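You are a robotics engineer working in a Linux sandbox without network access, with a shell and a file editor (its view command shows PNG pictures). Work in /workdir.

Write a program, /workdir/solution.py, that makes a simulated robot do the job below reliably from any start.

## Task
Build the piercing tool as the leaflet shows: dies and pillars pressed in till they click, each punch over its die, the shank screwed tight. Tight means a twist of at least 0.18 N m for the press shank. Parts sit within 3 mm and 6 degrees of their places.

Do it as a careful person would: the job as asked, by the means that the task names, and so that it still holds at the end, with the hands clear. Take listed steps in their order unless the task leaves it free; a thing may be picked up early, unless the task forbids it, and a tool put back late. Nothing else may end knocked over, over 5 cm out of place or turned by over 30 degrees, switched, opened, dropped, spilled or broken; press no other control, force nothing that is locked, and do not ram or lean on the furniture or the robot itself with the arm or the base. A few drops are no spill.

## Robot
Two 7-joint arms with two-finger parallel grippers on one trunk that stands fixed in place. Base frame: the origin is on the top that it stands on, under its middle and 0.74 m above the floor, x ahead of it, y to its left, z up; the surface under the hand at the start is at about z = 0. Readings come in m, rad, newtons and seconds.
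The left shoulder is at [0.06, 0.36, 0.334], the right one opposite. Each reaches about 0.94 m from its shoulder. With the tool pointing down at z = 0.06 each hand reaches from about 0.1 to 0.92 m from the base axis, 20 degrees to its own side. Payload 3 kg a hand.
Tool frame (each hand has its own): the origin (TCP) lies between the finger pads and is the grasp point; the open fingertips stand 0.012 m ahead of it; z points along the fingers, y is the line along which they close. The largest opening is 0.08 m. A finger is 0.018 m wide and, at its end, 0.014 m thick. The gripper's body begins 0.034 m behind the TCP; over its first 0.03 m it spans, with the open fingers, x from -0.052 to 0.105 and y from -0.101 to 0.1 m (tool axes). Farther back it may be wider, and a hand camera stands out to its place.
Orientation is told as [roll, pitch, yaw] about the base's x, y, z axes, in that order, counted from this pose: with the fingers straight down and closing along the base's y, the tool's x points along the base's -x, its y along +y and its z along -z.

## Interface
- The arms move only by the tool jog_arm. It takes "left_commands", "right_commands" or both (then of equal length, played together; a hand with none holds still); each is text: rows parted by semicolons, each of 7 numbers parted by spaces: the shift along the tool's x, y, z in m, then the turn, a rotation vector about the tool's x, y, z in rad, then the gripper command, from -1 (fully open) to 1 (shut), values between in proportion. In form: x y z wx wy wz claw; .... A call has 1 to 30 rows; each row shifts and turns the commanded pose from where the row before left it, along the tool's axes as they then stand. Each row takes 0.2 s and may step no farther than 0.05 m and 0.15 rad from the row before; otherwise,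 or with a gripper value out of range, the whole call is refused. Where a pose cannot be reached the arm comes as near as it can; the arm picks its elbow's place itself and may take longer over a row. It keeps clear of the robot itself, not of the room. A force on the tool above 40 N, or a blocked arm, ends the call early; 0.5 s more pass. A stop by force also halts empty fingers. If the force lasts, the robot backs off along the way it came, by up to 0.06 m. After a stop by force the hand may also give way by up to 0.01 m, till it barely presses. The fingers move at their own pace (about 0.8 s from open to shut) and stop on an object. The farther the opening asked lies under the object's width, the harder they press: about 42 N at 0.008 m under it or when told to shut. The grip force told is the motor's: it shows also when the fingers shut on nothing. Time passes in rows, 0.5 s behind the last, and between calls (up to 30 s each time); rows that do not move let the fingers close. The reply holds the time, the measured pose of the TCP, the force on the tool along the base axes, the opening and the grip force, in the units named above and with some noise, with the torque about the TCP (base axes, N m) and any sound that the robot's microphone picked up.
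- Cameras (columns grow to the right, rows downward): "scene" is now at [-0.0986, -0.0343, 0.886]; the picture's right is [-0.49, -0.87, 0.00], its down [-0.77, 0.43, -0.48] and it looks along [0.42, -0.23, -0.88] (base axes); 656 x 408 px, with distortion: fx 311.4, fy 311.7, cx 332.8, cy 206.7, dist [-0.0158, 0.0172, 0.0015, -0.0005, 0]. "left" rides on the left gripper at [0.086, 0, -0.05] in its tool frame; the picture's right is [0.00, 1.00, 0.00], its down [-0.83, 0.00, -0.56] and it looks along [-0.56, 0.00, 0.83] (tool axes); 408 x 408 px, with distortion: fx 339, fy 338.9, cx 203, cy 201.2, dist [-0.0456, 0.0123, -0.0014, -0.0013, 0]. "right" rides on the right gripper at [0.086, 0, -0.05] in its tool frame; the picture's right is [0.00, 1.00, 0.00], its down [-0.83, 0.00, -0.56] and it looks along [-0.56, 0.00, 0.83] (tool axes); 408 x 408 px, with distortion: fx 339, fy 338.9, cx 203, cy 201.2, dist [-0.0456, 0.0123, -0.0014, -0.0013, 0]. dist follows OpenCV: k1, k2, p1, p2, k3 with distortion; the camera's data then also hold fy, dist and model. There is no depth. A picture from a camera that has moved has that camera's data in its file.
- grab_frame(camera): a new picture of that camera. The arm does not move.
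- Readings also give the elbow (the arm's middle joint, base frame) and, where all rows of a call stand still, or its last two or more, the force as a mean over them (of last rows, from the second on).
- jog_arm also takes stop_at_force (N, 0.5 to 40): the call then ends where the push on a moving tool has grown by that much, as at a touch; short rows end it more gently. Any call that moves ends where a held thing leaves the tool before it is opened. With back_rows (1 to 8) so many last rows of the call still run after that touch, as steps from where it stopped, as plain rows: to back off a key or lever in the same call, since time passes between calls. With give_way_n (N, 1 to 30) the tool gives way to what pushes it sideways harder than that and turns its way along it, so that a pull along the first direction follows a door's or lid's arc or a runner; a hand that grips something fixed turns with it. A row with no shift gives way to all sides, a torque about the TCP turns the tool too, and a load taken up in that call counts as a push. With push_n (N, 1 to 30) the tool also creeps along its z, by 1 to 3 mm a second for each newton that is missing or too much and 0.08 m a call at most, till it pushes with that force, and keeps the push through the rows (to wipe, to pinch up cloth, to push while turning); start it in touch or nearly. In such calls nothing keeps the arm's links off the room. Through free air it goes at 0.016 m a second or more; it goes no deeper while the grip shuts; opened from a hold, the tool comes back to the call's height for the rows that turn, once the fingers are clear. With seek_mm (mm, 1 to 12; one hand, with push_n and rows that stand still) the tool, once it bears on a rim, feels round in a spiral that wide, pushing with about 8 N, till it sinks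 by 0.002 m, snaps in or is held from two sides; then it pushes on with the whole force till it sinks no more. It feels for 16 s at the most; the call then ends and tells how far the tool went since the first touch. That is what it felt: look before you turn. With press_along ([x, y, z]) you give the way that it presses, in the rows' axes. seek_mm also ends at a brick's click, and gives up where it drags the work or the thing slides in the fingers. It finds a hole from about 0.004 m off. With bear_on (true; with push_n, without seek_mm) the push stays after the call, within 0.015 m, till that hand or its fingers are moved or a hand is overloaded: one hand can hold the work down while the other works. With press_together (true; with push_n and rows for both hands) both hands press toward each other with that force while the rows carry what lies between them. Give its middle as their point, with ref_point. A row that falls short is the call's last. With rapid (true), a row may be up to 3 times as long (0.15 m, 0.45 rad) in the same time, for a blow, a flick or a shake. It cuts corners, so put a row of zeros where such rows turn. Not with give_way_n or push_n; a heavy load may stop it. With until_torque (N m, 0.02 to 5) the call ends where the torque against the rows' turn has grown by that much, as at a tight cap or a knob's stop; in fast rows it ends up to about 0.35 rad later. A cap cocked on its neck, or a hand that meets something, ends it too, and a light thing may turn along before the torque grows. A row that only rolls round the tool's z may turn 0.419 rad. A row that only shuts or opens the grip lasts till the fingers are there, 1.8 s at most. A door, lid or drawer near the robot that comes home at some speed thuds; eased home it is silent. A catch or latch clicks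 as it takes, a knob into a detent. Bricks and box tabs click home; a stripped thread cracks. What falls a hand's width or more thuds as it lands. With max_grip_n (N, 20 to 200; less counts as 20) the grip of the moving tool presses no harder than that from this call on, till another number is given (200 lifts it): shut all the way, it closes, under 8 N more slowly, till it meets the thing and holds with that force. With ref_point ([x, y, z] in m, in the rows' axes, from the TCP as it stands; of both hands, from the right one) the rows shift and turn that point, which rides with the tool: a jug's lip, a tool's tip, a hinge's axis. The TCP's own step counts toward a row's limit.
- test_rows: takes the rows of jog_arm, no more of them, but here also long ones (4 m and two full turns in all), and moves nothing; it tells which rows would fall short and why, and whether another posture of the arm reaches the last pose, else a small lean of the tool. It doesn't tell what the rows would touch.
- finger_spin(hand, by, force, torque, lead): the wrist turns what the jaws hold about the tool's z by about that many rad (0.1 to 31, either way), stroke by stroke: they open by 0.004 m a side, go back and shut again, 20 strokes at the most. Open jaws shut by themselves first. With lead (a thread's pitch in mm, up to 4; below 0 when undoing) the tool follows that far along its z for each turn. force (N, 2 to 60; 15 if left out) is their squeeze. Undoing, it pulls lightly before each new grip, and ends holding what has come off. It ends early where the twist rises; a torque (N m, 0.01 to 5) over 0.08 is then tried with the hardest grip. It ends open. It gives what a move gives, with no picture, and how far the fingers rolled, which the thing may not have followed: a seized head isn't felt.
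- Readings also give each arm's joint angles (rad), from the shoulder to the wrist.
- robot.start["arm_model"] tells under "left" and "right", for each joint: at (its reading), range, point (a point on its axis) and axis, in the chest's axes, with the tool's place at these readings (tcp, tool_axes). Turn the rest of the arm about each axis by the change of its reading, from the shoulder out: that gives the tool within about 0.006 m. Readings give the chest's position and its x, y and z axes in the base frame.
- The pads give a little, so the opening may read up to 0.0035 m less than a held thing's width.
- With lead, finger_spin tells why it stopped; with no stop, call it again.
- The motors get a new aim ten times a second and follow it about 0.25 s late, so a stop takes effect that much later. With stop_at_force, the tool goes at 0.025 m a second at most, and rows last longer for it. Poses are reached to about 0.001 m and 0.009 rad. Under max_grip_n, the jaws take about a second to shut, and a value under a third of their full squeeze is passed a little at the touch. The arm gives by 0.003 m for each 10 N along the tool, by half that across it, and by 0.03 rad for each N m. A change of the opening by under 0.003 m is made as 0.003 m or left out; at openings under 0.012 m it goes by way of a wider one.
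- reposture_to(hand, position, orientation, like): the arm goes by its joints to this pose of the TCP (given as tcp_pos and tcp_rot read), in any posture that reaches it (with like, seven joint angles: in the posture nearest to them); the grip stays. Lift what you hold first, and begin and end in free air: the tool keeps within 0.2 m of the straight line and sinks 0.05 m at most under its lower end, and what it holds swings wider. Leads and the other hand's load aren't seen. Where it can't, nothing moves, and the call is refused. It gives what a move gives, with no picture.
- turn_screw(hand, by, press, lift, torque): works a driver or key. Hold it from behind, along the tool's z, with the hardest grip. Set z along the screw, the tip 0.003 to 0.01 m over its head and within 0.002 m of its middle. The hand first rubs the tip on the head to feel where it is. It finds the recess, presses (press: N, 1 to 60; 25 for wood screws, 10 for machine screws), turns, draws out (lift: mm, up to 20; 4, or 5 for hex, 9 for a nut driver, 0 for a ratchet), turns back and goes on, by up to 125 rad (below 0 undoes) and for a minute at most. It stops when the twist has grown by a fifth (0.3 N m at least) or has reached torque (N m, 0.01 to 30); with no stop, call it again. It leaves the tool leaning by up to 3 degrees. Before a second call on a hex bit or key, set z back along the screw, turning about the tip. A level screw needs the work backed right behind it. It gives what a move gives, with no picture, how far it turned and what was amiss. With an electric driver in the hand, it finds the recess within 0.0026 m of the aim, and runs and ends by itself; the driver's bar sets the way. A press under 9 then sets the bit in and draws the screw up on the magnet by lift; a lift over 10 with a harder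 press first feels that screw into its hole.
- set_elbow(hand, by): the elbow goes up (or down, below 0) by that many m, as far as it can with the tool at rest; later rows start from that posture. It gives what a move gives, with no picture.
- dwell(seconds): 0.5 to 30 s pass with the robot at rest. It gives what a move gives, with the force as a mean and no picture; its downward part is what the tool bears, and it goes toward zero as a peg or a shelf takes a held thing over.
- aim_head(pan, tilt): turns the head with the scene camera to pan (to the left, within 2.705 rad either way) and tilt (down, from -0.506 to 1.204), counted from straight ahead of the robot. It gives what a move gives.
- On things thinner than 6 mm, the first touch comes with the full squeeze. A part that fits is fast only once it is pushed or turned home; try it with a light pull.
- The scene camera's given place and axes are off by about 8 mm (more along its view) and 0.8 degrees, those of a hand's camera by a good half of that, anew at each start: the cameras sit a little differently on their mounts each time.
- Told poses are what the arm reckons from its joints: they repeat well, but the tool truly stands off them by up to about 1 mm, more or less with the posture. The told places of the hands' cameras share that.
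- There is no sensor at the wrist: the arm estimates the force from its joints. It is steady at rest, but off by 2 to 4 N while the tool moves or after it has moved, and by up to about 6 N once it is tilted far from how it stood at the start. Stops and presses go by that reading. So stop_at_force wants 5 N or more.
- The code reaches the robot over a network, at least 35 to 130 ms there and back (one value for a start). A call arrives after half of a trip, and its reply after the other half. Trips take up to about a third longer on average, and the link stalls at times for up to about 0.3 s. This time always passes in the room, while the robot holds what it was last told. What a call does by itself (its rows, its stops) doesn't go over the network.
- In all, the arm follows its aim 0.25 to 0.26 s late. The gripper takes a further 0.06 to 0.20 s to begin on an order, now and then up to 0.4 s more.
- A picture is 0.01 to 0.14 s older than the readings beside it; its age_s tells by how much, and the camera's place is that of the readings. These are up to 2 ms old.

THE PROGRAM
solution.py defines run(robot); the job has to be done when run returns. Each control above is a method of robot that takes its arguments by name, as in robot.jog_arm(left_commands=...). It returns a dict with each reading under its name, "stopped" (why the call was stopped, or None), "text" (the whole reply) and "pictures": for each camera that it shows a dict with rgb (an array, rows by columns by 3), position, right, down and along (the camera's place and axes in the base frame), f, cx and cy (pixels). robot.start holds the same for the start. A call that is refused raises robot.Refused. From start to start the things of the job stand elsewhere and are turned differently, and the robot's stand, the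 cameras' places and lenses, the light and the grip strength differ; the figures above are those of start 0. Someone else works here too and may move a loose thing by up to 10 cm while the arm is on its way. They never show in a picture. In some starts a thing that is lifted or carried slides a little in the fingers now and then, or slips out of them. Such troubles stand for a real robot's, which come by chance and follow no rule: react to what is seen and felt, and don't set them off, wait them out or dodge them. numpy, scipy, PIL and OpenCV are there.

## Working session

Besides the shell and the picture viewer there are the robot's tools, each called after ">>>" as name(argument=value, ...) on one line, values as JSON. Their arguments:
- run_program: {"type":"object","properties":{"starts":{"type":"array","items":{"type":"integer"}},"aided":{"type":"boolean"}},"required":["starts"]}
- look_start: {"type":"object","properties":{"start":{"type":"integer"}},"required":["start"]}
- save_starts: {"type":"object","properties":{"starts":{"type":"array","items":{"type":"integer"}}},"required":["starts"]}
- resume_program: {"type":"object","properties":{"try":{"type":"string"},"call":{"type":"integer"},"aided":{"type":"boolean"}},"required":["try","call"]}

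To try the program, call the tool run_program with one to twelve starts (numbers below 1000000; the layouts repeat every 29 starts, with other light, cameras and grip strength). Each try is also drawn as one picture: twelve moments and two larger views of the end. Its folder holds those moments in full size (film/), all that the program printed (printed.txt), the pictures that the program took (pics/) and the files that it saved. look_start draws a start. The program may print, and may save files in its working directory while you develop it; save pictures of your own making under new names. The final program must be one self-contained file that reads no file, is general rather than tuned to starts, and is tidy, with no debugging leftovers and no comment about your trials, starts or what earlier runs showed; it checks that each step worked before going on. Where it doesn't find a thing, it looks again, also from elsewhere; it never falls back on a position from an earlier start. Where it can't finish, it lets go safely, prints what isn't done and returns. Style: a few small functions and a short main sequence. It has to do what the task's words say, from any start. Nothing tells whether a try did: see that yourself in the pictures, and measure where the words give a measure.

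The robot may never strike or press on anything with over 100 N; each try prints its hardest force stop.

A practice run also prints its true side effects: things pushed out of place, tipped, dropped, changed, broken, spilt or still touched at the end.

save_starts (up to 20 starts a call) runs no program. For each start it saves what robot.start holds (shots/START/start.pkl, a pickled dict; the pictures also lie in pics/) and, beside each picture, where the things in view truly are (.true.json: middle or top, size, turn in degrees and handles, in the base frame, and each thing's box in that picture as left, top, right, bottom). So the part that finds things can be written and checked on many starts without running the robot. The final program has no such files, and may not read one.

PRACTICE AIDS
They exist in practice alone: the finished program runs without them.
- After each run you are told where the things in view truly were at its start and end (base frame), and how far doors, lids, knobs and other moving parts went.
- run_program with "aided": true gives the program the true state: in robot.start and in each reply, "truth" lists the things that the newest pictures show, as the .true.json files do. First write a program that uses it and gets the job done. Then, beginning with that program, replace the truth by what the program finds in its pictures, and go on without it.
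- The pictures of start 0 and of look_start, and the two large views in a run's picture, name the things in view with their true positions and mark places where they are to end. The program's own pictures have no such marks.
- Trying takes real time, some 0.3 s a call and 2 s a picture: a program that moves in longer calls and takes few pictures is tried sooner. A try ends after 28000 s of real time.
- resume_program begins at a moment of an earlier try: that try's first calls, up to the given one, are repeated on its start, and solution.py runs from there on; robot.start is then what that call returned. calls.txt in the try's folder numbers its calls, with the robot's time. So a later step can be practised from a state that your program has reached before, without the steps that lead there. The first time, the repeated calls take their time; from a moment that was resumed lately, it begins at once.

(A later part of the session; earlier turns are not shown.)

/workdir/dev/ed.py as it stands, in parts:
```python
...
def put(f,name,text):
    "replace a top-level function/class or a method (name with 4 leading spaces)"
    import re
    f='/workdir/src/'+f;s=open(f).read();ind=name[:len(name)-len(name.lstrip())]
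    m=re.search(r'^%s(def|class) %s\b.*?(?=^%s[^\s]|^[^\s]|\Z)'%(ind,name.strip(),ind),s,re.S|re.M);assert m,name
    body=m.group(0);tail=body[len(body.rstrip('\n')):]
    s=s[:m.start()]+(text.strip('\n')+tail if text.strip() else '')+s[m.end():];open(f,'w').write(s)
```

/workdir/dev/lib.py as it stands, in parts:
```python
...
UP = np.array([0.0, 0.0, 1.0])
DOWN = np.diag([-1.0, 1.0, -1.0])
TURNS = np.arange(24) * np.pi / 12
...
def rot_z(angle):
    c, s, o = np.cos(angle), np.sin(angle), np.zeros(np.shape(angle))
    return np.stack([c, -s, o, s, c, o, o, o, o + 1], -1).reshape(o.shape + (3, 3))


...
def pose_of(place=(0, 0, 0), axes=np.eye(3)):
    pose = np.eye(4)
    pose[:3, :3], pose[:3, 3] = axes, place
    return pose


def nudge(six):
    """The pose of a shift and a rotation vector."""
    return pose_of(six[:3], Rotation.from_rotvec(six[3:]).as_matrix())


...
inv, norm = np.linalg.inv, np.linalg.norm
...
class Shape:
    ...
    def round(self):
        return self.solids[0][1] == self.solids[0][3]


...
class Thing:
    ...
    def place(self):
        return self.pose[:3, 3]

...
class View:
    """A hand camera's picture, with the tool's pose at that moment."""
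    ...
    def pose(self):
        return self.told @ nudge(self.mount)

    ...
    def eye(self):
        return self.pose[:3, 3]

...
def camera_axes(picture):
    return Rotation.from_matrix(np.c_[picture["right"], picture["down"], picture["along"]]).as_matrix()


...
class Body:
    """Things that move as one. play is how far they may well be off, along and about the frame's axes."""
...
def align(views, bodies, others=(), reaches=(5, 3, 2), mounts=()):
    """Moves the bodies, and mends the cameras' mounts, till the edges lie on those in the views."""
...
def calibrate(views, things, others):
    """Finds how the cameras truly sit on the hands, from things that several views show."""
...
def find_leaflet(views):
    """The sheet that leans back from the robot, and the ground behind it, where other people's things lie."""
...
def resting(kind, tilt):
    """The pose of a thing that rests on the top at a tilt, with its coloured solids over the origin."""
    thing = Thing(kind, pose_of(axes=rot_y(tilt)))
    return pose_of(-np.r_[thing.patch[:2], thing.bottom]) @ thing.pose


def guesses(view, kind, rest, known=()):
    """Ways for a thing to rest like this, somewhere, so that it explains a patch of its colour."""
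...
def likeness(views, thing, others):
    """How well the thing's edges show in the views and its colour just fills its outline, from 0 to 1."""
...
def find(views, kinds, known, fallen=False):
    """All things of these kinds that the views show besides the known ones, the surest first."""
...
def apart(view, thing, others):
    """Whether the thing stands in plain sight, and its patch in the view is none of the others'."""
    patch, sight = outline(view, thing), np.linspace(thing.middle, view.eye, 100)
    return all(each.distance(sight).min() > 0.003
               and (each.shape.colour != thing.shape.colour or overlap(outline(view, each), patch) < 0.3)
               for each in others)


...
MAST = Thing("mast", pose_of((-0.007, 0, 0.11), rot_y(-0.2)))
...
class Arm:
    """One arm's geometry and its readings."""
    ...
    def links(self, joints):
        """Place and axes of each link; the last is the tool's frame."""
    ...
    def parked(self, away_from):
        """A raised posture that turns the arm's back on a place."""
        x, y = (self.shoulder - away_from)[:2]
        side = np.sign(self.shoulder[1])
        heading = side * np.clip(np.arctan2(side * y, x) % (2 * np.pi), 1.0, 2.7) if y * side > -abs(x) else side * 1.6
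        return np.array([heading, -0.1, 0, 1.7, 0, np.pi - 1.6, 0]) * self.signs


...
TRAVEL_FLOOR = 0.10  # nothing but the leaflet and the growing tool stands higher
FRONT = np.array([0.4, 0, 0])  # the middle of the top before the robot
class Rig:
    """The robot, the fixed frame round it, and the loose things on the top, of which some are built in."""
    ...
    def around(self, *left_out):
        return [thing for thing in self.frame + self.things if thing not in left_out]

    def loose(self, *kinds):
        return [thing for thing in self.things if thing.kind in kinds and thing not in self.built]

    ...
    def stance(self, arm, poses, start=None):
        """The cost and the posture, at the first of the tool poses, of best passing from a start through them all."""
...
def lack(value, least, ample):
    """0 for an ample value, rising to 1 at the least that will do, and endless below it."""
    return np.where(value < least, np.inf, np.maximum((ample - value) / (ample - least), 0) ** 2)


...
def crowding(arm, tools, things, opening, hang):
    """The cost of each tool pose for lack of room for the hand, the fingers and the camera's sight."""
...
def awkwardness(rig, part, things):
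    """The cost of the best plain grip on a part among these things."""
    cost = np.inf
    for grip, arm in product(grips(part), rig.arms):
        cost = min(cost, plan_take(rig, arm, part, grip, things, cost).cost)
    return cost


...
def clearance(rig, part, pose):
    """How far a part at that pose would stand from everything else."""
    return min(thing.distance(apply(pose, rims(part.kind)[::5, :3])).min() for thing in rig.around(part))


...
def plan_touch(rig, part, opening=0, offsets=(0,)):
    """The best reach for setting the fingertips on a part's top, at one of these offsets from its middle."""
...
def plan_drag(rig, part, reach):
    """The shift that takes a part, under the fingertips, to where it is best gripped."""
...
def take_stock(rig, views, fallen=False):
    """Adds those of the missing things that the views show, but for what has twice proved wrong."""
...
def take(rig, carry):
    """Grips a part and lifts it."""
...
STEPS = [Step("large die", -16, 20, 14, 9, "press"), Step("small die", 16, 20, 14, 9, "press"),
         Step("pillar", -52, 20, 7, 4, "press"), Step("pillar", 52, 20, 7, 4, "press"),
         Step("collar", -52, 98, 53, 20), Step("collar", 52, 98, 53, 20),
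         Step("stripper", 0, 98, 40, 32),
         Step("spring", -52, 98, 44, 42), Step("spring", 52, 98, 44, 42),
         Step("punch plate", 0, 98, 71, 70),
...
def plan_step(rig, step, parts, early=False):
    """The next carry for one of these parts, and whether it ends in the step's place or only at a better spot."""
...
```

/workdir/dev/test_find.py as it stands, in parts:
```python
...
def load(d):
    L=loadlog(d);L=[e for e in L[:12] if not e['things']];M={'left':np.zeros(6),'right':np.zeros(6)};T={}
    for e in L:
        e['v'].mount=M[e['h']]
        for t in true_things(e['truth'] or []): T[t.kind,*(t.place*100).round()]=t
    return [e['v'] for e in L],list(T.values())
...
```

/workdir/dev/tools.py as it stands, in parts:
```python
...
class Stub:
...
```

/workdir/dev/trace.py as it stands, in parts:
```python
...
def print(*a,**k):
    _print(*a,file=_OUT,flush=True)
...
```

```bash
cd /workdir && cat src/20_vision.py; sed -n 1,60p src/30_arm.py; cat runs/052_start2003/pics/114_right.json
```

```text
# ---------------------------------------------------------------- pictures and edge fitting

class View:
    """A hand camera's picture, with the tool's pose at that moment."""

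    def __init__(self, picture, arm):
        self.mount, self.tool, self.opening = arm.mount, arm.pose, arm.opening
        axes = camera_axes(picture)
        self.told = pose_of(arm.pose[:3, 3] - axes @ inv(arm.camera)[:3, 3], axes)
        self.lens = np.array([[picture["f"], 0, picture["cx"]],
                              [0, picture.get("fy", picture["f"]), picture["cy"]], [0, 0, 1]])
        self.dist = np.array(picture.get("dist", np.zeros(5)), float)
        self.image = cv2.GaussianBlur(np.asarray(picture["rgb"], np.float32), (0, 0), 0.7)

    @property
    def pose(self):
        return self.told @ nudge(self.mount)

    @property
    def eye(self):
        return self.pose[:3, 3]

    @cached_property
    def free(self):
        """1 where the fingers do not hide the picture."""
        mask = np.ones(self.image.shape[:2], np.float32)
        finger = np.array([(x, y + self.opening / 2, z) for x in (-0.01, 0.01)
                           for y, z in ((0.001, 0.013), (0.017, 0.013), (0.03, -0.03), (0.001, -0.03))])
        for side in (1, -1):
            corners = self.project(apply(self.tool, finger * [1, side, 1])).round().astype(np.int32)
            cv2.fillConvexPoly(mask, cv2.convexHull(corners), 0)
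        return mask

    def project(self, points):
        local = apply(inv(self.pose), points)
        straight = local[..., :2] / np.maximum(local[..., 2:], 0.01)
        x, y = np.moveaxis(straight.clip(-1.2, 1.2), -1, 0)
        (k1, k2, p1, p2, k3), r = self.dist, x * x + y * y
        gain = r * (k1 + r * (k2 + r * k3))
        bend = np.stack([x * gain + 2 * p1 * x * y + p2 * (r + 2 * x * x),
                         y * gain + 2 * p2 * x * y + p1 * (r + 2 * y * y)], -1)
        return (straight + bend) * np.diag(self.lens)[:2] + self.lens[:2, 2]

    def ground(self, pixels, z):
        """Where the pixels' rays meet the level z."""
        flat = cv2.undistortPoints(np.array(pixels, float).reshape(-1, 1, 2), self.lens, self.dist)[:, 0]
        rays = np.c_[flat, np.ones(len(flat))] @ self.pose[:3, :3].T
        return self.eye + rays * (z - self.eye[2]) / np.minimum(rays[:, 2:], -0.01)

    def at(self, mask, points):
        """A mask's values at the points; 0 outside the picture and behind the fingers."""
        return sample(mask * self.free, self.project(points), cv2.BORDER_CONSTANT)

    @cached_property
    def colours(self):
        """A mask for each colour, judged against the wood's tint so that the light does not matter."""
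        red, light, blue = np.moveaxis(np.log(cv2.GaussianBlur(self.image, (0, 0), 0.7) + 4), -1, 0)
        red, blue = red - light, blue - light
        woody = (abs(red - 0.22) < 0.22) & (abs(blue + 0.38) < 0.24)
        red, light, blue = (each - np.median(each[woody] if woody.any() else each) for each in (red, light, blue))
        grey = (abs(blue - 0.34) < 0.21) & (red > -0.4)
        return {"gold": (blue < -0.25) & (red < 0.3), "orange": red > 0.35, "green": (red < -0.35) & (blue < 0.2),
                "blue": blue > 0.55, "grey": grey, "white": grey & (light > 0), "wood": np.hypot(red, blue) < 0.12}


def camera_axes(picture):
    return Rotation.from_matrix(np.c_[picture["right"], picture["down"], picture["along"]]).as_matrix()


def sample(image, pixels, border=cv2.BORDER_REPLICATE):
    grid = pixels.astype(np.float32).reshape(len(pixels), -1, 2)
    values = cv2.remap(image, grid, None, cv2.INTER_LINEAR, borderMode=border)
    return values.reshape(pixels.shape[:-1] + image.shape[2:])


def plain(colours):
    """The contrast from which an edge between such colours is plain: less in the shade."""
    return 4 + 0.2 * colours.mean(-1)


def shown_edges(view, thing, others):
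    """The edge points (in the thing's frame) that the view shows, and their normals in the picture."""
    if abs(view.project(thing.middle) - view.lens[:2, 2]).max() < 2 * view.lens[0, 2]:
        points, directions = edges(thing, view.eye, others)
        if len(points):
            shown = view.at(1, apply(thing.pose, points)) > 0.99
            ends = view.project(apply(thing.pose, [points[shown], (points + 0.1 * MM * directions)[shown]]))
            return points[shown], unit(ends[1] - ends[0])[:, ::-1] * [1, -1]
    return np.zeros((0, 3)), np.zeros((0, 2))


def in_view(view, things, others):
    return sum(len(shown_edges(view, thing, others)[0]) for thing in things) > 50


def match_edges(view, thing, reach, others):
    """Seeks each edge of the thing up to reach pixels to its sides.

    Returns the edge points, the pixels found, the edges' normals and their contrast; None if few show.
    """
    points, normals = shown_edges(view, thing, others)
    if len(points) < 8:
        return None
    pixels, along = view.project(apply(thing.pose, points)), normals[:, ::-1] * [1, -1]
    steps = np.arange(-reach - 1, reach + 1.01, 0.25)
    line = pixels[:, None] + steps[:, None] * normals[:, None]
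    profile = np.mean([sample(view.image, line + k * along[:, None]) for k in (-1, 0, 1)], axis=0)
    slope, steps = norm(profile[:, 6:] - profile[:, :-6], axis=-1), steps[4:-4]
    before, here, after = slope[:, :-2], slope[:, 1:-1], slope[:, 2:]
    peaks = here * ((here >= before) & (here > after))
    best = np.arange(len(points)), np.argmax(peaks * np.exp(-(steps / reach) ** 2), axis=1)
    fraction = (after[best] - before[best]) / np.maximum(2 * (2 * here[best] - before[best] - after[best]), 1e-3)
    offsets = steps[best[1]] + 0.25 * np.clip(fraction, -1, 1)
    contrast = np.minimum(peaks[best] / plain(profile.mean(1)), 1) ** 2
    return points, pixels + offsets[:, None] * normals, normals, contrast


def misfit(view, points, match):
    """How many pixels the points lie beside the edges found for them."""
    return ((view.project(points) - match[1]) * match[2]).sum(-1)


def support(views, things, others=()):
    """The share of the things' edges, by their length in the pictures, that the views bear out."""
    borne = shown = 0
    for view, thing in product(views, things):
        if match := match_edges(view, thing, 3, others):
            points = apply(thing.pose, match[0])
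            pixels, errors = view.project(points), misfit(view, points, match)
            weights = 1 / np.maximum(1 - cdist(pixels, pixels) / 2.5, 0).sum(1)
            borne, shown = borne + (weights * match[3]) @ np.exp(-(errors / 1.4) ** 2), shown + weights.sum()
    return borne / max(shown, 15)


class Body:
    """Things that move as one. play is how far they may well be off, along and about the frame's axes."""

    def __init__(self, things, play=None, frame=None):
        self.things, self.frame = things, pose_of(things[0].middle) if frame is None else frame
        self.play = np.array([0.006, 0.006, 0, 0, 0, 0.15 * things[0].headed] if play is None else play)
        self.within, self.shift = [inv(self.frame) @ thing.pose for thing in things], np.zeros(6)

    def move(self, shift):
        self.shift[:] = shift
        for thing, within in zip(self.things, self.within):
            thing.pose = self.frame @ nudge(shift) @ within


def evolve(tries, score, jitters):
    """The best of many tries, bred on over a few ever finer rounds."""
    dice = np.random.default_rng(0)
    for number, jitter in enumerate([*jitters, 0]):
        best = tries[np.argsort(-score(tries, number))[:40]]
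        tries = np.vstack([best, np.repeat(best, 15, axis=0) + dice.normal(0, 1, (600, best.shape[1])) * jitter])
    return tries[0]


def seek(view, body, others=()):
    """Moves the body, within its play, to where the view shows most of its edges."""
    def score(tries, number):
        moved = points @ Rotation.from_rotvec(-tries[:, 3:]).as_matrix() + tries[:, None, :3]
        pixels, across = view.project(apply(body.frame, moved)), normals * (4, 3, 2, 1)[number]
        one, other = sample(view.image, pixels + across), sample(view.image, pixels - across)
        contrast = np.tanh(norm(one - other, axis=-1) / plain((one + other) / 2) / 1.2)
        return contrast.mean(1) - 0.004 * ((tries / (body.play + 1e-9)) ** 2).sum(1)

    shown = [shown_edges(view, thing, others) for thing in body.things]
    points = np.vstack([apply(within, each[0]) for within, each in zip(body.within, shown)])
    normals = np.vstack([each[1] for each in shown])
    if len(points) >= 8:
        tries = np.random.default_rng(0).normal(0, 1, (2000, 6)) * np.linspace(0, 1.6, 2000)[:, None] * body.play
        body.move(evolve(tries, score, np.outer([0.2, 0.1, 0.04], body.play)))


def leverage(frame, points, slopes):
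    """How shifts along and turns about a frame's axes change the misfits."""
    return np.c_[slopes @ frame[:3, :3], np.cross(points - frame[:3, 3], slopes) @ frame[:3, :3]]


def improve(matches, bodies, mounts, scale):
    """One robust least-squares step on the bodies and the cameras' mounts. Misfits over scale pixels count little."""
    play = np.array([body.play for body in bodies] + [[0.005] * 3 + [0.008] * 3] * len(mounts))
    values = np.array([body.shift for body in bodies] + list(mounts))
    stiffness, pull = np.eye(play.size), (values / (play + 1e-9)).ravel()
    for i, view, thing, match in matches:
        points = apply(thing.pose, match[0])
        errors = misfit(view, points + 1e-5 * np.eye(4)[:, None, :3], match)
        slopes, levers = (errors[:3] - errors[3]).T / 1e-5, np.zeros((len(points), *play.shape))
        levers[:, i] = leverage(bodies[i].frame, points, slopes)
        for j in (j for j, mount in enumerate(mounts) if mount is view.mount):
            levers[:, len(bodies) + j] = -leverage(view.pose, points, slopes)
        levers = (levers * play).reshape(len(points), -1)
        weighed = levers.T * match[3] / (1 + (errors[3] / scale) ** 2)
        stiffness, pull = stiffness + weighed @ levers, pull + weighed @ errors[3]
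    values -= np.linalg.solve(stiffness, pull).reshape(play.shape) * play
    for body, shift in zip(bodies, values):
        body.move(shift)
    for mount, shift in zip(mounts, values[len(bodies):]):
        mount[:] = shift


def align(views, bodies, others=(), reaches=(5, 3, 2), mounts=()):
    """Moves the bodies, and mends the cameras' mounts, till the edges lie on those in the views."""
    for reach in reaches:
        matches = [(i, view, thing, match) for i, body in enumerate(bodies) for thing in body.things for view in views
                   if (match := match_edges(view, thing, reach, others))]
        for _ in range(3):
            improve(matches, bodies, mounts, reach / 3)


def spot(view, body, others=()):
    """Finds a body near where it is thought to be, and tells how well it shows there."""
    seek(view, body, others)
    align([view], [body], others, (3, 2))
    return support([view], body.things, others)


def calibrate(views, things, others):
    """Finds how the cameras truly sit on the hands, from things that several views show."""
    mounts, matches = list({id(view.mount): view.mount for view in views}.values()), []
    for view, (i, thing) in product(views, enumerate(things)):
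        twin, rest = Thing(thing.kind, thing.pose), [each for each in others if each is not thing]
        if spot(view, Body([twin], [0.01, 0.01, 0.004, 0, 0, 0.03]), rest) > 0.4:
            matches.append((i, view, thing, match_edges(view, twin, 2, rest)))
    bodies = [Body([thing]) for thing in things]
    for scale in (30, 15, 8, 4, 2):
        improve(matches, bodies, mounts, scale)
    align(views, bodies, others, (4, 2), mounts)


# ---------------------------------------------------------------- arms

UPPER_ARM, FOREARM, WRIST = np.array([[0.0825, 0, 0.316], [-0.0825, 0, 0.384], [-0.088, 0, 0.207]])
MAST = Thing("mast", pose_of((-0.007, 0, 0.11), rot_y(-0.2)))
TUCKED = np.array([-0.5, 0, 2.2, 0, 1.3])  # joints 2 to 6 with the hand drawn in and up
LINK_BALLS = [np.array(balls) * MM for balls in (  # x, y, z, radius; from the shoulder out
    [(0, -75, 0, 60), (0, -30, 0, 60), (0, -30, -60, 58), (0, 0, -120, 58), (0, 0, -170, 58)],
    [(0, 30, 0, 60), (0, 75, 0, 60), (0, 30, 60, 58), (0, 0, 120, 58), (0, 0, 170, 58)],
    [(0, 0, 216, 58), (20, 10, 260, 55), (80, 60, 316, 55), (80, 20, 316, 55)],
    [(0, -20, 0, 55), (0, -60, 0, 55), (-80, 0, 60, 55), (-80, 0, 100, 58)],
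    [(0, 0, -220, 58), (0, 45, -170, 50), (0, 80, -100, 35), (0, 75, 0, 55), (0, 40, 0, 55)],
    [(0, 0, 0, 50), (-88, 0, -35, 50), (-88, 0, 10, 50)],
    [(0, 0, -135, 46), (0, 65, -122, 24), (0, -65, -122, 24), (88, 0, -62, 19), (60, 0, -78, 12)]
    + [(0, y, -54, 20) for y in range(-82, 83, 20)] + [(0, y, -82, 29) for y in range(-75, 76, 30)]
    + [(-39, y, z, 15) for y in (-6, 6) for z in (-58, -73)])]


def finger_balls(opening):
    profile = [(3, 7, 5, 7), (-3, 7, 5, 7), (3, 7, -4, 7), (-3, 7, -4, 7), (0, 13, -16, 11), (0, 18, -29, 11)]
    return np.array([(x, s * (y + opening / 2 / MM), z, r) for x, y, z, r in profile for s in (1, -1)]) * MM


def placed(balls, place, axes):
    """Balls given in some frames, told in the base frame."""
    centres = balls[:, :3] @ np.swapaxes(axes, -1, -2) + place[..., None, :]
    return np.concatenate([centres, np.broadcast_to(balls[:, 3:], centres.shape[:-1] + (1,))], -1)


def gap_to_things(balls, things):
    gaps = [(thing.distance(balls[..., :3]) - balls[..., 3]).min(-1) - thing.shape.berth for thing in things]
    return np.min(gaps + [np.ones(balls.shape[:-2])], axis=0)


def lowest(balls):
    return (balls[..., 2] - balls[..., 3]).min(-1)


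def gap_between(a, b):
    offset = a[..., :, None, :3] - b[..., None, :, :3]
    return (np.sqrt(np.einsum("...i,...i", offset, offset)) - a[..., :, None, 3] - b[..., None, :, 3]).min((-1, -2))


class Arm:
    """One arm's geometry and its readings."""

    def __init__(self, name, start):
        model = start["arm_model"][name]
        self.name, self.claw, self.mount, self.tuned = name, -1.0, np.zeros(6), False
        self.shoulder = np.add(start["chest position"], model["point"][0])
        self.limits = np.array(model["range"])
        self.signs = np.where(np.arange(7) % 2, 1, np.sign(model["axis"][0][2]))
        self.read(start)
        picture = start["pictures"][name]
        self.camera = inv(self.pose) @ pose_of(picture["position"], camera_axes(picture))
        self.aim = self.pose  # the commanded pose, which the rows of a move start from
        self.load = None  # the thing in the fingers, with its pose in the tool's frame

    def read(self, reply):
        axes = Rotation.from_euler("xyz", reply[f"{self.name}_tcp_rot"]).as_matrix() @ DOWN
        self.pose = pose_of(reply[f"{self.name}_tcp_pos"], axes)
{"position": [0.1976, 0.307, 0.4196], "right": [0.0037, 1.0, -0.0005], "down": [1.0, -0.0037, 0.0], "along": [0.0, -0.0005, -1.0], "f": 339.0, "cx": 203.0, "cy": 201.2, "fy": 338.9, "dist": [-0.0456, 0.0123, -0.0014, -0.0013, 0], "model": "radial", "age_s": 0.117}
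```

```bash
cd /workdir && ls shots | head -40 | tr '\n' ' '; cat >> dev/tools.py <<'E'
def calibrated(d,tunes={}):
    "views of a plain run by name, with mounts found as the program does; also the frame and the things of the survey"
    st=pickle.load(open(sorted(glob.glob('/workdir/shots/*/start.pkl'))[0],'rb'));A={n:Arm(n,st) for n in('left','right')};V={}
    for f in sorted(glob.glob(f'/workdir/runs/{d}/pics/*_[lr]*.json'),key=lambda f:int(f.split('/')[-1].split('_')[0])):
        if 'true' in f: continue
        n=f.split('/')[-1][:-5];p=json.load(open(f));p['rgb']=cv2.imread(f[:-4]+'png')[...,::-1].copy();a=A[n.split('_')[1]]
        v=View(p,Stub(mount=a.mount,pose=pose_of(p['position'],camera_axes(p))@inv(a.camera),opening=.08 if len(V)<14 else .03,camera=a.camera));v.rgb=p['rgb'];v.name=n;V[n]=v
    S=list(V.values())[2:14];F=[Thing("mast foot", np.eye(4)), MAST]+[Thing(k,pose_of((.06,y,0))) for y in(.36,-.36) for k in('arm base','flange')]
    F+=find_leaflet(S);calibrate(S,find(S,["shoe","punch plate","holder"],F),F)
    rig=Stub(things=[],arms=[],doubted=[],frame=F);rig.around=lambda *o:[t for t in F+rig.things if t not in o];take_stock(rig,S)
    return V,rig
E
cat > tmp/c4.py <<'E'
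import sys; sys.path[:0]=['/workdir/dev']
from tools import *
V,rig=calibrated('052_start2003')
for t in rig.things: print(t.kind,np.round(t.middle,3))
plate=[t for t in rig.things if t.kind=='punch plate']
print([np.round(V[n].mount,4) for n in('016_left','039_right')])
calibrate([V[n] for n in('067_right','071_right','074_right','078_right','081_right','085_right')],plate,rig.around())
print([np.round(V[n].mount,4) for n in('016_left','039_right')])
rig.things=[t for t in rig.things if not(t.kind=='spring' and t.place[0]<.2)]
F=rig.around()
names=['114_right','118_right','131_left','136_left','186_left','194_left','198_left','201_left']
rest=resting('spring',1.571)
for n in names:
    v=V[n]
    for t in guesses(v,'spring',rest,F)[:4:2]:
        a=apart(v,t,F); align([v],[Body([t])],F,(8,4,2))
        print(n,np.round(t.middle,3),a,round(likeness([v],t,F),2),[round(likeness([V[k]],t,F),2) for k in names])
for k in range(1,9):
    print(k,[(t.kind,np.round(t.middle,3),t.lying) for t in find([V[n] for n in names[:k]],['spring'],F,True)])
for n,v in list(V.items())[20:75]: print(n,np.round(v.eye,3),np.round(v.pose[:3,2],2))
E
python3 tmp/c4.py
```

```text
0 1 10 11 12 13 14 15 16 17 19 2 20 21 22 23 24 25 26 27 28 29 3 30 33 45 47 5 54 57 58 6 62 7 76 8 9 holder [0.532 0.33  0.012]
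pillar [0.582 0.39  0.052]
pillar [0.548 0.35  0.052]
punch plate [0.312 0.007 0.018]
spring [0.166 0.309 0.014]
large die [0.292 0.133 0.01 ]
spring [0.438 0.139 0.014]
shoe [0.268 0.281 0.01 ]
stripper [0.111 0.165 0.005]
small punch [0.257 0.426 0.031]
collar [0.205 0.355 0.006]
small die [0.518 0.177 0.01 ]
collar [0.233 0.096 0.006]
large punch [0.394 0.169 0.031]
shank [0.327 0.464 0.018]
[array([ 0.0016, -0.001 , -0.0066,  0.0064,  0.0029,  0.0009]), array([ 0.0001,  0.0073,  0.0031, -0.0032,  0.0067, -0.0027])]
[array([ 0.0016, -0.001 , -0.0066,  0.0064,  0.0029,  0.0009]), array([-0.0005,  0.005 ,  0.0036, -0.0045,  0.0042,  0.0048])]
114_right [0.143 0.391 0.013] True 0.79 [np.float64(0.79), np.float64(0.71), np.float64(0.0), np.float64(0.75), np.float64(0.74), np.float64(0.87), np.float64(0.68), np.float64(0.6)]
114_right [0.142 0.39  0.013] True 0.69 [np.float64(0.69), np.float64(0.61), np.float64(0.0), np.float64(0.68), np.float64(0.7), np.float64(0.79), np.float64(0.58), np.float64(0.56)]
118_right [0.141 0.389 0.013] True 0.65 [np.float64(0.62), np.float64(0.65), np.float64(0.0), np.float64(0.45), np.float64(0.52), np.float64(0.56), np.float64(0.39), np.float64(0.59)]
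118_right [0.143 0.392 0.013] True 0.79 [np.float64(0.76), np.float64(0.79), np.float64(0.0), np.float64(0.69), np.float64(0.84), np.float64(0.9), np.float64(0.73), np.float64(0.67)]
136_left [0.143 0.391 0.013] True 0.77 [np.float64(0.81), np.float64(0.66), np.float64(0.0), np.float64(0.77), np.float64(0.69), np.float64(0.89), np.float64(0.66), np.float64(0.56)]
136_left [0.143 0.391 0.013] True 0.77 [np.float64(0.81), np.float64(0.67), np.float64(0.0), np.float64(0.77), np.float64(0.69), np.float64(0.87), np.float64(0.66), np.float64(0.56)]
186_left [0.143 0.392 0.013] True 0.88 [np.float64(0.73), np.float64(0.79), np.float64(0.0), np.float64(0.7), np.float64(0.88), np.float64(0.84), np.float64(0.78), np.float64(0.73)]
186_left [0.14  0.391 0.013] True 0.64 [np.float64(0.47), np.float64(0.43), np.float64(0.0), np.float64(0.35), np.float64(0.64), np.float64(0.42), np.float64(0.36), np.float64(0.58)]
194_left [0.143 0.391 0.013] False 0.88 [np.float64(0.75), np.float64(0.77), np.float64(0.0), np.float64(0.72), np.float64(0.78), np.float64(0.88), np.float64(0.67), np.float64(0.63)]
194_left [0.142 0.391 0.013] False 0.88 [np.float64(0.73), np.float64(0.73), np.float64(0.0), np.float64(0.68), np.float64(0.76), np.float64(0.88), np.float64(0.64), np.float64(0.61)]
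198_left [0.144 0.392 0.013] True 0.83 [np.float64(0.65), np.float64(0.77), np.float64(0.0), np.float64(0.63), np.float64(0.84), np.float64(0.67), np.float64(0.83), np.float64(0.8)]
198_left [0.143 0.392 0.013] True 0.84 [np.float64(0.72), np.float64(0.76), np.float64(0.0), np.float64(0.68), np.float64(0.86), np.float64(0.72), np.float64(0.84), np.float64(0.79)]
201_left [0.144 0.393 0.013] True 0.82 [np.float64(0.54), np.float64(0.75), np.float64(0.0), np.float64(0.54), np.float64(0.77), np.float64(0.58), np.float64(0.76), np.float64(0.82)]
201_left [0.144 0.393 0.013] True 0.82 [np.float64(0.56), np.float64(0.75), np.float64(0.0), np.float64(0.55), np.float64(0.79), np.float64(0.55), np.float64(0.78), np.float64(0.82)]
1 [('spring', array([0.143, 0.391, 0.013]), np.True_)]
2 [('spring', array([0.143, 0.392, 0.013]), np.True_)]
3 [('spring', array([0.143, 0.392, 0.013]), np.True_)]
4 [('spring', array([0.143, 0.391, 0.013]), np.True_)]
5 [('spring', array([0.143, 0.392, 0.013]), np.True_)]
6 [('spring', array([0.143, 0.392, 0.013]), np.True_)]
7 [('spring', array([0.143, 0.392, 0.013]), np.True_)]
8 [('spring', array([0.143, 0.392, 0.013]), np.True_)]
094_right [0.26  0.256 0.152] [-0.78  0.45 -0.43]
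097_right [0.26  0.255 0.058] [-0.78  0.45 -0.43]
114_right [0.203 0.306 0.416] [ 0.  0. -1.]
118_right [0.297 0.334 0.416] [ 0.01 -0.   -1.  ]
131_left [0.09  0.387 0.428] [-0.  0. -1.]
136_left [0.151 0.188 0.426] [-0.  0. -1.]
139_left [0.367 0.511 0.486] [-0.  0. -1.]
144_left [0.655 0.461 0.486] [-0.01 -0.   -1.  ]
147_left [0.586 0.162 0.487] [-0.01 -0.   -1.  ]
150_left [0.367 0.232 0.487] [-0.    0.01 -1.  ]
154_left [0.159 0.153 0.487] [-0.01  0.01 -1.  ]
157_left [ 0.338 -0.038  0.487] [-0.01  0.01 -1.  ]
160_right [ 0.373 -0.514  0.476] [ 0.01  0.01 -1.  ]
163_right [ 0.659 -0.467  0.476] [ 0.01  0.   -1.  ]
171_right [ 0.591 -0.165  0.476] [ 0.01  0.   -1.  ]
175_right [ 0.372 -0.232  0.476] [ 0.  0. -1.]
178_right [ 0.162 -0.15   0.476] [ 0.    0.01 -1.  ]
181_right [0.342 0.04  0.477] [ 0.    0.01 -1.  ]
186_left [0.131 0.409 0.427] [-0.01  0.   -1.  ]
194_left [0.037 0.437 0.427] [ 0.   -0.01 -1.  ]
198_left [0.177 0.287 0.426] [-0.    0.01 -1.  ]
201_left [0.24  0.485 0.427] [-0.01  0.   -1.  ]
205_left [0.29  0.514 0.486] [-0.01  0.   -1.  ]
208_left [0.581 0.464 0.487] [-0.01  0.01 -1.  ]
211_left [0.512 0.164 0.487] [-0.    0.01 -1.  ]
214_left [0.292 0.234 0.486] [ 0.  0. -1.]
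217_left [0.081 0.154 0.487] [-0.    0.01 -1.  ]
221_left [ 0.262 -0.036  0.486] [-0.01  0.01 -1.  ]
224_right [ 0.294 -0.516  0.476] [ 0.01 -0.   -1.  ]
227_right [ 0.584 -0.466  0.476] [ 0.01 -0.01 -1.  ]
235_right [ 0.518 -0.163  0.476] [ 0.01  0.01 -1.  ]
238_right [ 0.297 -0.232  0.476] [ 0.01  0.   -1.  ]
241_right [ 0.087 -0.15   0.476] [ 0.    0.01 -1.  ]
244_right [0.265 0.04  0.476] [ 0.    0.01 -1.  ]
253_left [0.129 0.364 0.426] [-0.  0. -1.]
257_left [0.108 0.266 0.426] [ 0.    0.01 -1.  ]
261_left [0.248 0.42  0.427] [-0.01 -0.   -1.  ]
265_left [0.044 0.462 0.426] [-0.   -0.01 -1.  ]
268_left [0.318 0.461 0.487] [-0.   -0.01 -1.  ]
271_left [0.609 0.412 0.487] [-0.01 -0.   -1.  ]
275_left [0.54  0.112 0.487] [-0. -0. -1.]
278_left [0.321 0.182 0.486] [-0.01  0.   -1.  ]
281_left [0.112 0.102 0.486] [-0.01  0.01 -1.  ]
284_left [ 0.29  -0.088  0.487] [-0.  0. -1.]
287_right [ 0.324 -0.464  0.476] [ 0.01  0.   -1.  ]
290_right [ 0.613 -0.415  0.476] [ 0.01  0.   -1.  ]
298_right [ 0.544 -0.114  0.476] [ 0.01  0.01 -1.  ]
301_right [ 0.325 -0.181  0.476] [ 0.01  0.   -1.  ]
304_right [ 0.116 -0.099  0.476] [ 0.    0.01 -1.  ]
307_right [0.296 0.089 0.477] [ 0.  0. -1.]
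312_left [0.143 0.421 0.426] [-0. -0. -1.]
315_left [0.106 0.513 0.426] [-0. -0. -1.]
323_left [0.078 0.309 0.426] [ 0.    0.01 -1.  ]
327_left [0.27  0.387 0.426] [ 0.    0.01 -1.  ]
330_left [0.314 0.539 0.486] [ 0.  0. -1.]
```

```bash
cd /workdir && sed -n 60,200p src/30_arm.py; cat > tmp/c5.py <<'E'
import sys; sys.path[:0]=['/workdir/dev']
from tools import *
V,r0=calibrated('052_start2003')
st=pickle.load(open('/workdir/shots/2/start.pkl','rb'))
rig=Rig(Stub(start=st));rig.frame=r0.frame;rig.things=[t for t in r0.things];rig.built=rig.loose('shoe');rig.floor=TRAVEL_FLOOR
up=[t for t in rig.things if t.kind=='spring' and t.place[0]<.2][0]
rig.things.remove(up)
part=find([V['114_right'],V['118_right']],['spring'],rig.around(),True)[0]
pickle.dump(([(t.kind,t.pose) for t in rig.frame],[(t.kind,t.pose) for t in rig.things],up.pose,part.pose),open('tmp/c5.pkl','wb'))
E
python3 tmp/c5.py
```

```text
        self.pose = pose_of(reply[f"{self.name}_tcp_pos"], axes)
        self.joints = np.array(reply[f"{self.name}_joint angles"])
        self.force = np.array(reply[f"{self.name}_force"])
        self.opening = reply[f"{self.name}_gripper_width"]

    def links(self, joints):
        """Place and axes of each link; the last is the tool's frame."""
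        angles, axes = np.asarray(joints) * self.signs, [np.eye(3)]
        for i in range(7):
            axes.append(axes[-1] @ (rot_y if i % 2 else rot_z)(angles[..., i]))
        elbow = self.shoulder + axes[3] @ UPPER_ARM
        wrist = elbow + axes[4] @ FOREARM
        return list(zip([self.shoulder] * 3 + [elbow, wrist, wrist, wrist + axes[6] @ WRIST], axes[1:]))

    def balls(self, joints):
        return [placed(balls, *link) for balls, link in zip(LINK_BALLS, self.links(joints))]

    def tip_balls(self):
        """The fingers and what they hold, in the tool's frame."""
        points = apply(self.load.pose, rims(self.load.kind)[::11, :3]) if self.load else np.zeros((0, 3))
        return np.vstack([finger_balls(self.opening), np.c_[points, np.zeros(len(points))]])

    def postures(self, pose):
        """Joint angles for a tool pose, four for each step of the last joint; NaN where there are none."""
        q7 = np.arange(*self.limits[6], 0.06) * self.signs[6]
        axes6 = pose[:3, :3] @ rot_z(-q7)
        reach = pose[:3, 3] - axes6 @ WRIST - self.shoulder
        straight = np.arctan2(*UPPER_ARM[::2]) - np.arctan2(*FOREARM[::2])
        cosine = ((reach ** 2).sum(1) - norm(UPPER_ARM) ** 2 - norm(FOREARM) ** 2) / 2 / norm(UPPER_ARM) / norm(FOREARM)
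        found = []
        with np.errstate(invalid="ignore"):
            q4 = straight + np.arccos(cosine)
            in4, in6 = rot_y(-q4) @ UPPER_ARM + FOREARM, np.einsum("nji,nj->ni", axes6, reach)
            swing = np.arccos(in4[:, 2] / np.hypot(in6[:, 0], in6[:, 2]))
        for flip in (1, -1):
            q6 = (flip * swing - np.arctan2(in6[:, 0], in6[:, 2]) + 2) % (2 * np.pi) - 2
            in5 = np.einsum("nij,nj->ni", rot_y(q6), in6) * in4[:, :1]
            q5 = np.arctan2(-in5[:, 1], in5[:, 0])
            axes3 = axes6 @ rot_y(-q6) @ rot_z(-q5) @ rot_y(-q4)
            for s in (1, -1):
                found.append(np.c_[np.arctan2(s * axes3[:, 1, 2], s * axes3[:, 0, 2]),
                                   s * np.arccos(np.clip(axes3[:, 2, 2], -1, 1)),
                                   np.arctan2(s * axes3[:, 2, 1], -s * axes3[:, 2, 0]), q4, q5, q6, q7])
        return np.vstack(found) * self.signs

    def slack(self, joints):
        """How far the nearest joint is from its end, or the elbow from straight."""
        ends = np.minimum(joints - self.limits[:, 0], self.limits[:, 1] - joints).min(-1)
        return np.minimum(ends, joints[..., 3] - 0.55)

    def room(self, joints, things, other_balls):
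        """The least distance of the arm from the things, the other arm, itself and the top."""
        balls = self.balls(joints)
        outer = np.concatenate(balls[2:], -2)
        apart = cdist(outer[..., :3].reshape(-1, 3), other_balls[:, :3]) - other_balls[:, 3]
        apart = (apart.min(1).reshape(outer.shape[:-1]) - outer[..., 3]).min(-1)
        itself = gap_between(np.concatenate([balls[4][..., 3:, :], *balls[5:]], -2), np.concatenate(balls[:2], -2))
        low = lowest(np.concatenate(balls[2:6], -2))
        wrist = MAST.distance(balls[5][..., 0, :3]) - 0.12  # the robot lets it no nearer
        return np.min([gap_to_things(outer, things), apart - 0.022, itself - 0.014, low, wrist], axis=0)

    def parked(self, away_from):
        """A raised posture that turns the arm's back on a place."""
        x, y = (self.shoulder - away_from)[:2]
        side = np.sign(self.shoulder[1])
        heading = side * np.clip(np.arctan2(side * y, x) % (2 * np.pi), 1.0, 2.7) if y * side > -abs(x) else side * 1.6
        return np.array([heading, -0.1, 0, 1.7, 0, np.pi - 1.6, 0]) * self.signs


def find_path(start, goal, room, limits, dice):
    """Joint waypoints between which room() is ample, but for near the ends; None if there is no way."""
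    def spare(joints):
        return room(joints) - np.minimum(0.035, (at_ends + 0.04 * cdist(joints, nodes[:2])).min(1))

    def free(a, b):
        return spare(np.linspace(a, b, int(abs(a - b).max() / 0.03) + 2)).min() >= 0

    def scatter(joints, spread):
        return np.clip(joints + dice.normal(0, spread, (200, 7)), limits[:, 0] + 0.03, limits[:, 1] - 0.03)

    nodes, legs = np.array([start, goal]), {}
    ends, at_ends = nodes, room(nodes) - 0.006
    for spread in (0, 0.04, 0.08, 0.15, 0.3, 0.3, 0.5, 0.5, 0.8, 0.8, 1.2):
        extra = start + dice.uniform(-0.2, 1.2, (200, 1)).clip(0, 1) * (goal - start)
        extra[:, 1:6] += dice.uniform(0, min(2 * spread, 1), (200, 1)) * (TUCKED - extra[:, 1:6])
        if spread:
            ends = [near[room(near).argmax()] for near in (scatter(end, 0.05) for end in ends)]  # ways out of nooks
            extra = scatter(extra, spread)
            nodes = np.vstack([nodes, ends, extra[spare(extra) > 0.003][:40]])
        cramp = np.maximum(1 - room(nodes) / 0.035, 0)
        cost = cdist(nodes, nodes) ** (1.3 + 3 * spread) * (1 + 3 * (cramp + cramp[:, None])) + 0.5
        for _ in range(80):
            for a, b in (leg for leg in legs if not legs[leg]):
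                cost[a, b] = cost[b, a] = np.inf
            before, route = dijkstra(cost, indices=1, return_predecessors=True)[1], [0]
            while before[route[-1]] >= 0:
                route.append(before[route[-1]])
            if route[-1] != 1:
                break
            legs.update({(a, b): free(nodes[a], nodes[b]) for a, b in zip(route, route[1:]) if (a, b) not in legs})
            if all(legs[leg] for leg in zip(route, route[1:])):
                return tighten(nodes[route], free)
    return None


def tighten(path, free):
    """Draws the inner waypoints towards the straight way, as far as the legs stay free."""
    for share, i, joints in product((0.5, 0.4, 0.3), range(1, len(path) - 1), (np.ones(7), *np.eye(7))):
        line = np.linspace(path[i - 1], path[i + 1], 12)
        trial = path[i] + share * joints * (line[norm(line - path[i], axis=1).argmin()] - path[i])
        if abs(trial - path[i]).max() > 0.03 and free(path[i - 1], trial) and free(trial, path[i + 1]):
            path[i] = trial
    return path
```

```bash
cd /workdir && cat > tmp/c6.py <<'E'
import sys; sys.path[:0]=['/workdir/dev']
from tools import *
fr,th,up,ly=pickle.load(open('tmp/c5.pkl','rb'))
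st=pickle.load(open('/workdir/shots/2/start.pkl','rb'))
def mk():
    rig=Rig(Stub(start=st));rig.frame=[Thing(*t) for t in fr];rig.things=[Thing(*t) for t in th];rig.built=rig.loose('shoe');rig.floor=TRAVEL_FLOOR
    for a in rig.arms: a.joints=a.parked(FRONT);a.pose=a.aim=pose_of(*a.links(a.joints)[-1])
    return rig
def feas(rig,place,distance,tilt=0,turns=TURNS[::2]):
    out=[]
    for arm in rig.arms:
        back = nudge([0, 0, 0, -tilt, 0, 0]) @ pose_of(-UP * distance) @ inv(arm.camera)
        out.append(min(rig.stance(arm,[pose_of(place, rot_z(turn) @ DOWN) @ back])[0] for turn in turns))
    return np.round(out,2)
if __name__=='__main__':
    rig=mk();part=Thing('spring',ly);rig.things.append(part)
    print(feas(rig,part.middle,.24),feas(rig,part.middle,.3),feas(rig,part.middle,.36))
    for sides in TURNS[[3, 4, 15, 16]], TURNS[[8, 9, 20, 21]]: print(feas(rig,part.middle,.26,.6,np.arctan2(*part.pose[1::-1, 2]) + sides))
    print(feas(rig,part.middle,.26,.6))
    step=STEPS[7];t=time.time()
    c,fin=plan_step(rig,step,[part],True);print(c.cost,fin,time.time()-t)
    try: r=plan_touch(rig,part,0,np.linspace(-1,1,5)*.002);print(r.cost,r.tool);print(plan_drag(rig,part,r))
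    except Trouble as e: print(e)
    rig=mk();part=Thing('spring',up);rig.things.append(part)
    c,fin=plan_step(rig,step,[part],True);print(c.cost,fin,c.grip,c.take.tool,c.put.tool,c.take.arm.name)
    try: r=plan_touch(rig,part,0,np.linspace(-1,1,5)*.002);print(r.cost,r.tool);print(plan_drag(rig,part,r))
    except Trouble as e: print(e)
E
python3 tmp/c6.py
```

```text
[inf inf] [inf inf] [4.96  inf]
[inf inf]
[inf inf]
[inf inf]
inf True 25.65119743347168
no hand reaches the top of the spring
12.161553900999435 False [[-0.8628  0.      0.5055 -0.0135]
 [ 0.      1.      0.      0.    ]
 [-0.5055  0.     -0.8628  0.033 ]
 [ 0.      0.      0.      1.    ]] [[ 0.7463 -0.5017 -0.4373  0.1779]
 [-0.4329 -0.865   0.2536  0.3026]
 [-0.5055  0.     -0.8628  0.033 ]
 [ 0.      0.      0.      1.    ]] [[-0.     -1.      0.      0.36  ]
 [-0.8628  0.      0.5055  0.2265]
 [-0.5055  0.     -0.8628  0.033 ]
 [ 0.      0.      0.      1.    ]] right
16.678586041683445 [[-0.4679  0.5    -0.7287  0.1722]
 [ 0.2702  0.866   0.4207  0.3059]
 [ 0.8415  0.     -0.5403  0.0395]
 [ 0.      0.      0.      1.    ]]
[-0.  -0.1  0. ]
```

```bash
cd /workdir && cp -r src tmp/src_v052 && cat dev/ed.py && cd dev && python3 - <<'E'
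from ed import *
put('50_planning','plan_drag','''def plan_drag(rig, part, reach, opening=0):
    """The shift along the top that takes a part to where it is best gripped; None if it is hemmed in."""
    def cost(shift):
        moves = np.array([pose_of(shift * share) for share in (0.2, 0.4, 0.6, 0.8, 1)])
        twin, tools = Thing(part.kind, moves[-1] @ part.pose), moves @ reach.tool
        gap = min(clearance(rig, part, pose) for pose in moves[1:] @ part.pose)
        hand = crowding(reach.arm, tools, things, opening, 0.015).mean()
        if gap < least or hand + rig.stance(reach.arm, [reach.tool, tools[-1]])[0] == np.inf:
            return np.inf
        base = min(norm((arm.shoulder - twin.place)[:2]) for arm in rig.arms)
        return hand + lack(gap, -0.01, 0.04) + min(awkwardness(rig, twin, things), 20) - 20 * base

    things, least = rig.around(part), min(0.008, clearance(rig, part, part.pose) + 0.002)
    shifts = [rot_z(turn)[:, 0] * length for turn in TURNS for length in (0.05, 0.1)]
    costs = [cost(shift) for shift in shifts]
    return shifts[np.argmin(costs)] if min(costs) < np.inf else None
''')
E
```

```text
def sub(f,*pairs):
    f='/workdir/src/'+f if '/' not in f else f;s=open(f).read()
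    for a,b in zip(pairs[::2],pairs[1::2]):
        assert s.count(a)==1,(f,s.count(a),a)
        s=s.replace(a,b)
    open(f,'w').write(s)
def put(f,name,text):
    "replace a top-level function/class or a method (name with 4 leading spaces)"
    import re
    f='/workdir/src/'+f;s=open(f).read();ind=name[:len(name)-len(name.lstrip())]
    m=re.search(r'^%s(def|class) %s\b.*?(?=^%s[^\s]|^[^\s]|\Z)'%(ind,name.strip(),ind),s,re.S|re.M);assert m,name
    body=m.group(0);tail=body[len(body.rstrip('\n')):]
    s=s[:m.start()]+(text.strip('\n')+tail if text.strip() else '')+s[m.end():];open(f,'w').write(s)Traceback (most recent call last):
  File "<stdin>", line 2, in <module>
  File "/workdir/dev/ed.py", line 10, in put
    f='/workdir/src/'+f;s=open(f).read();ind=name[:len(name)-len(name.lstrip())]
                          ~~~~^^^
FileNotFoundError: [Errno 2] No such file or directory: '/workdir/src/50_planning'
```

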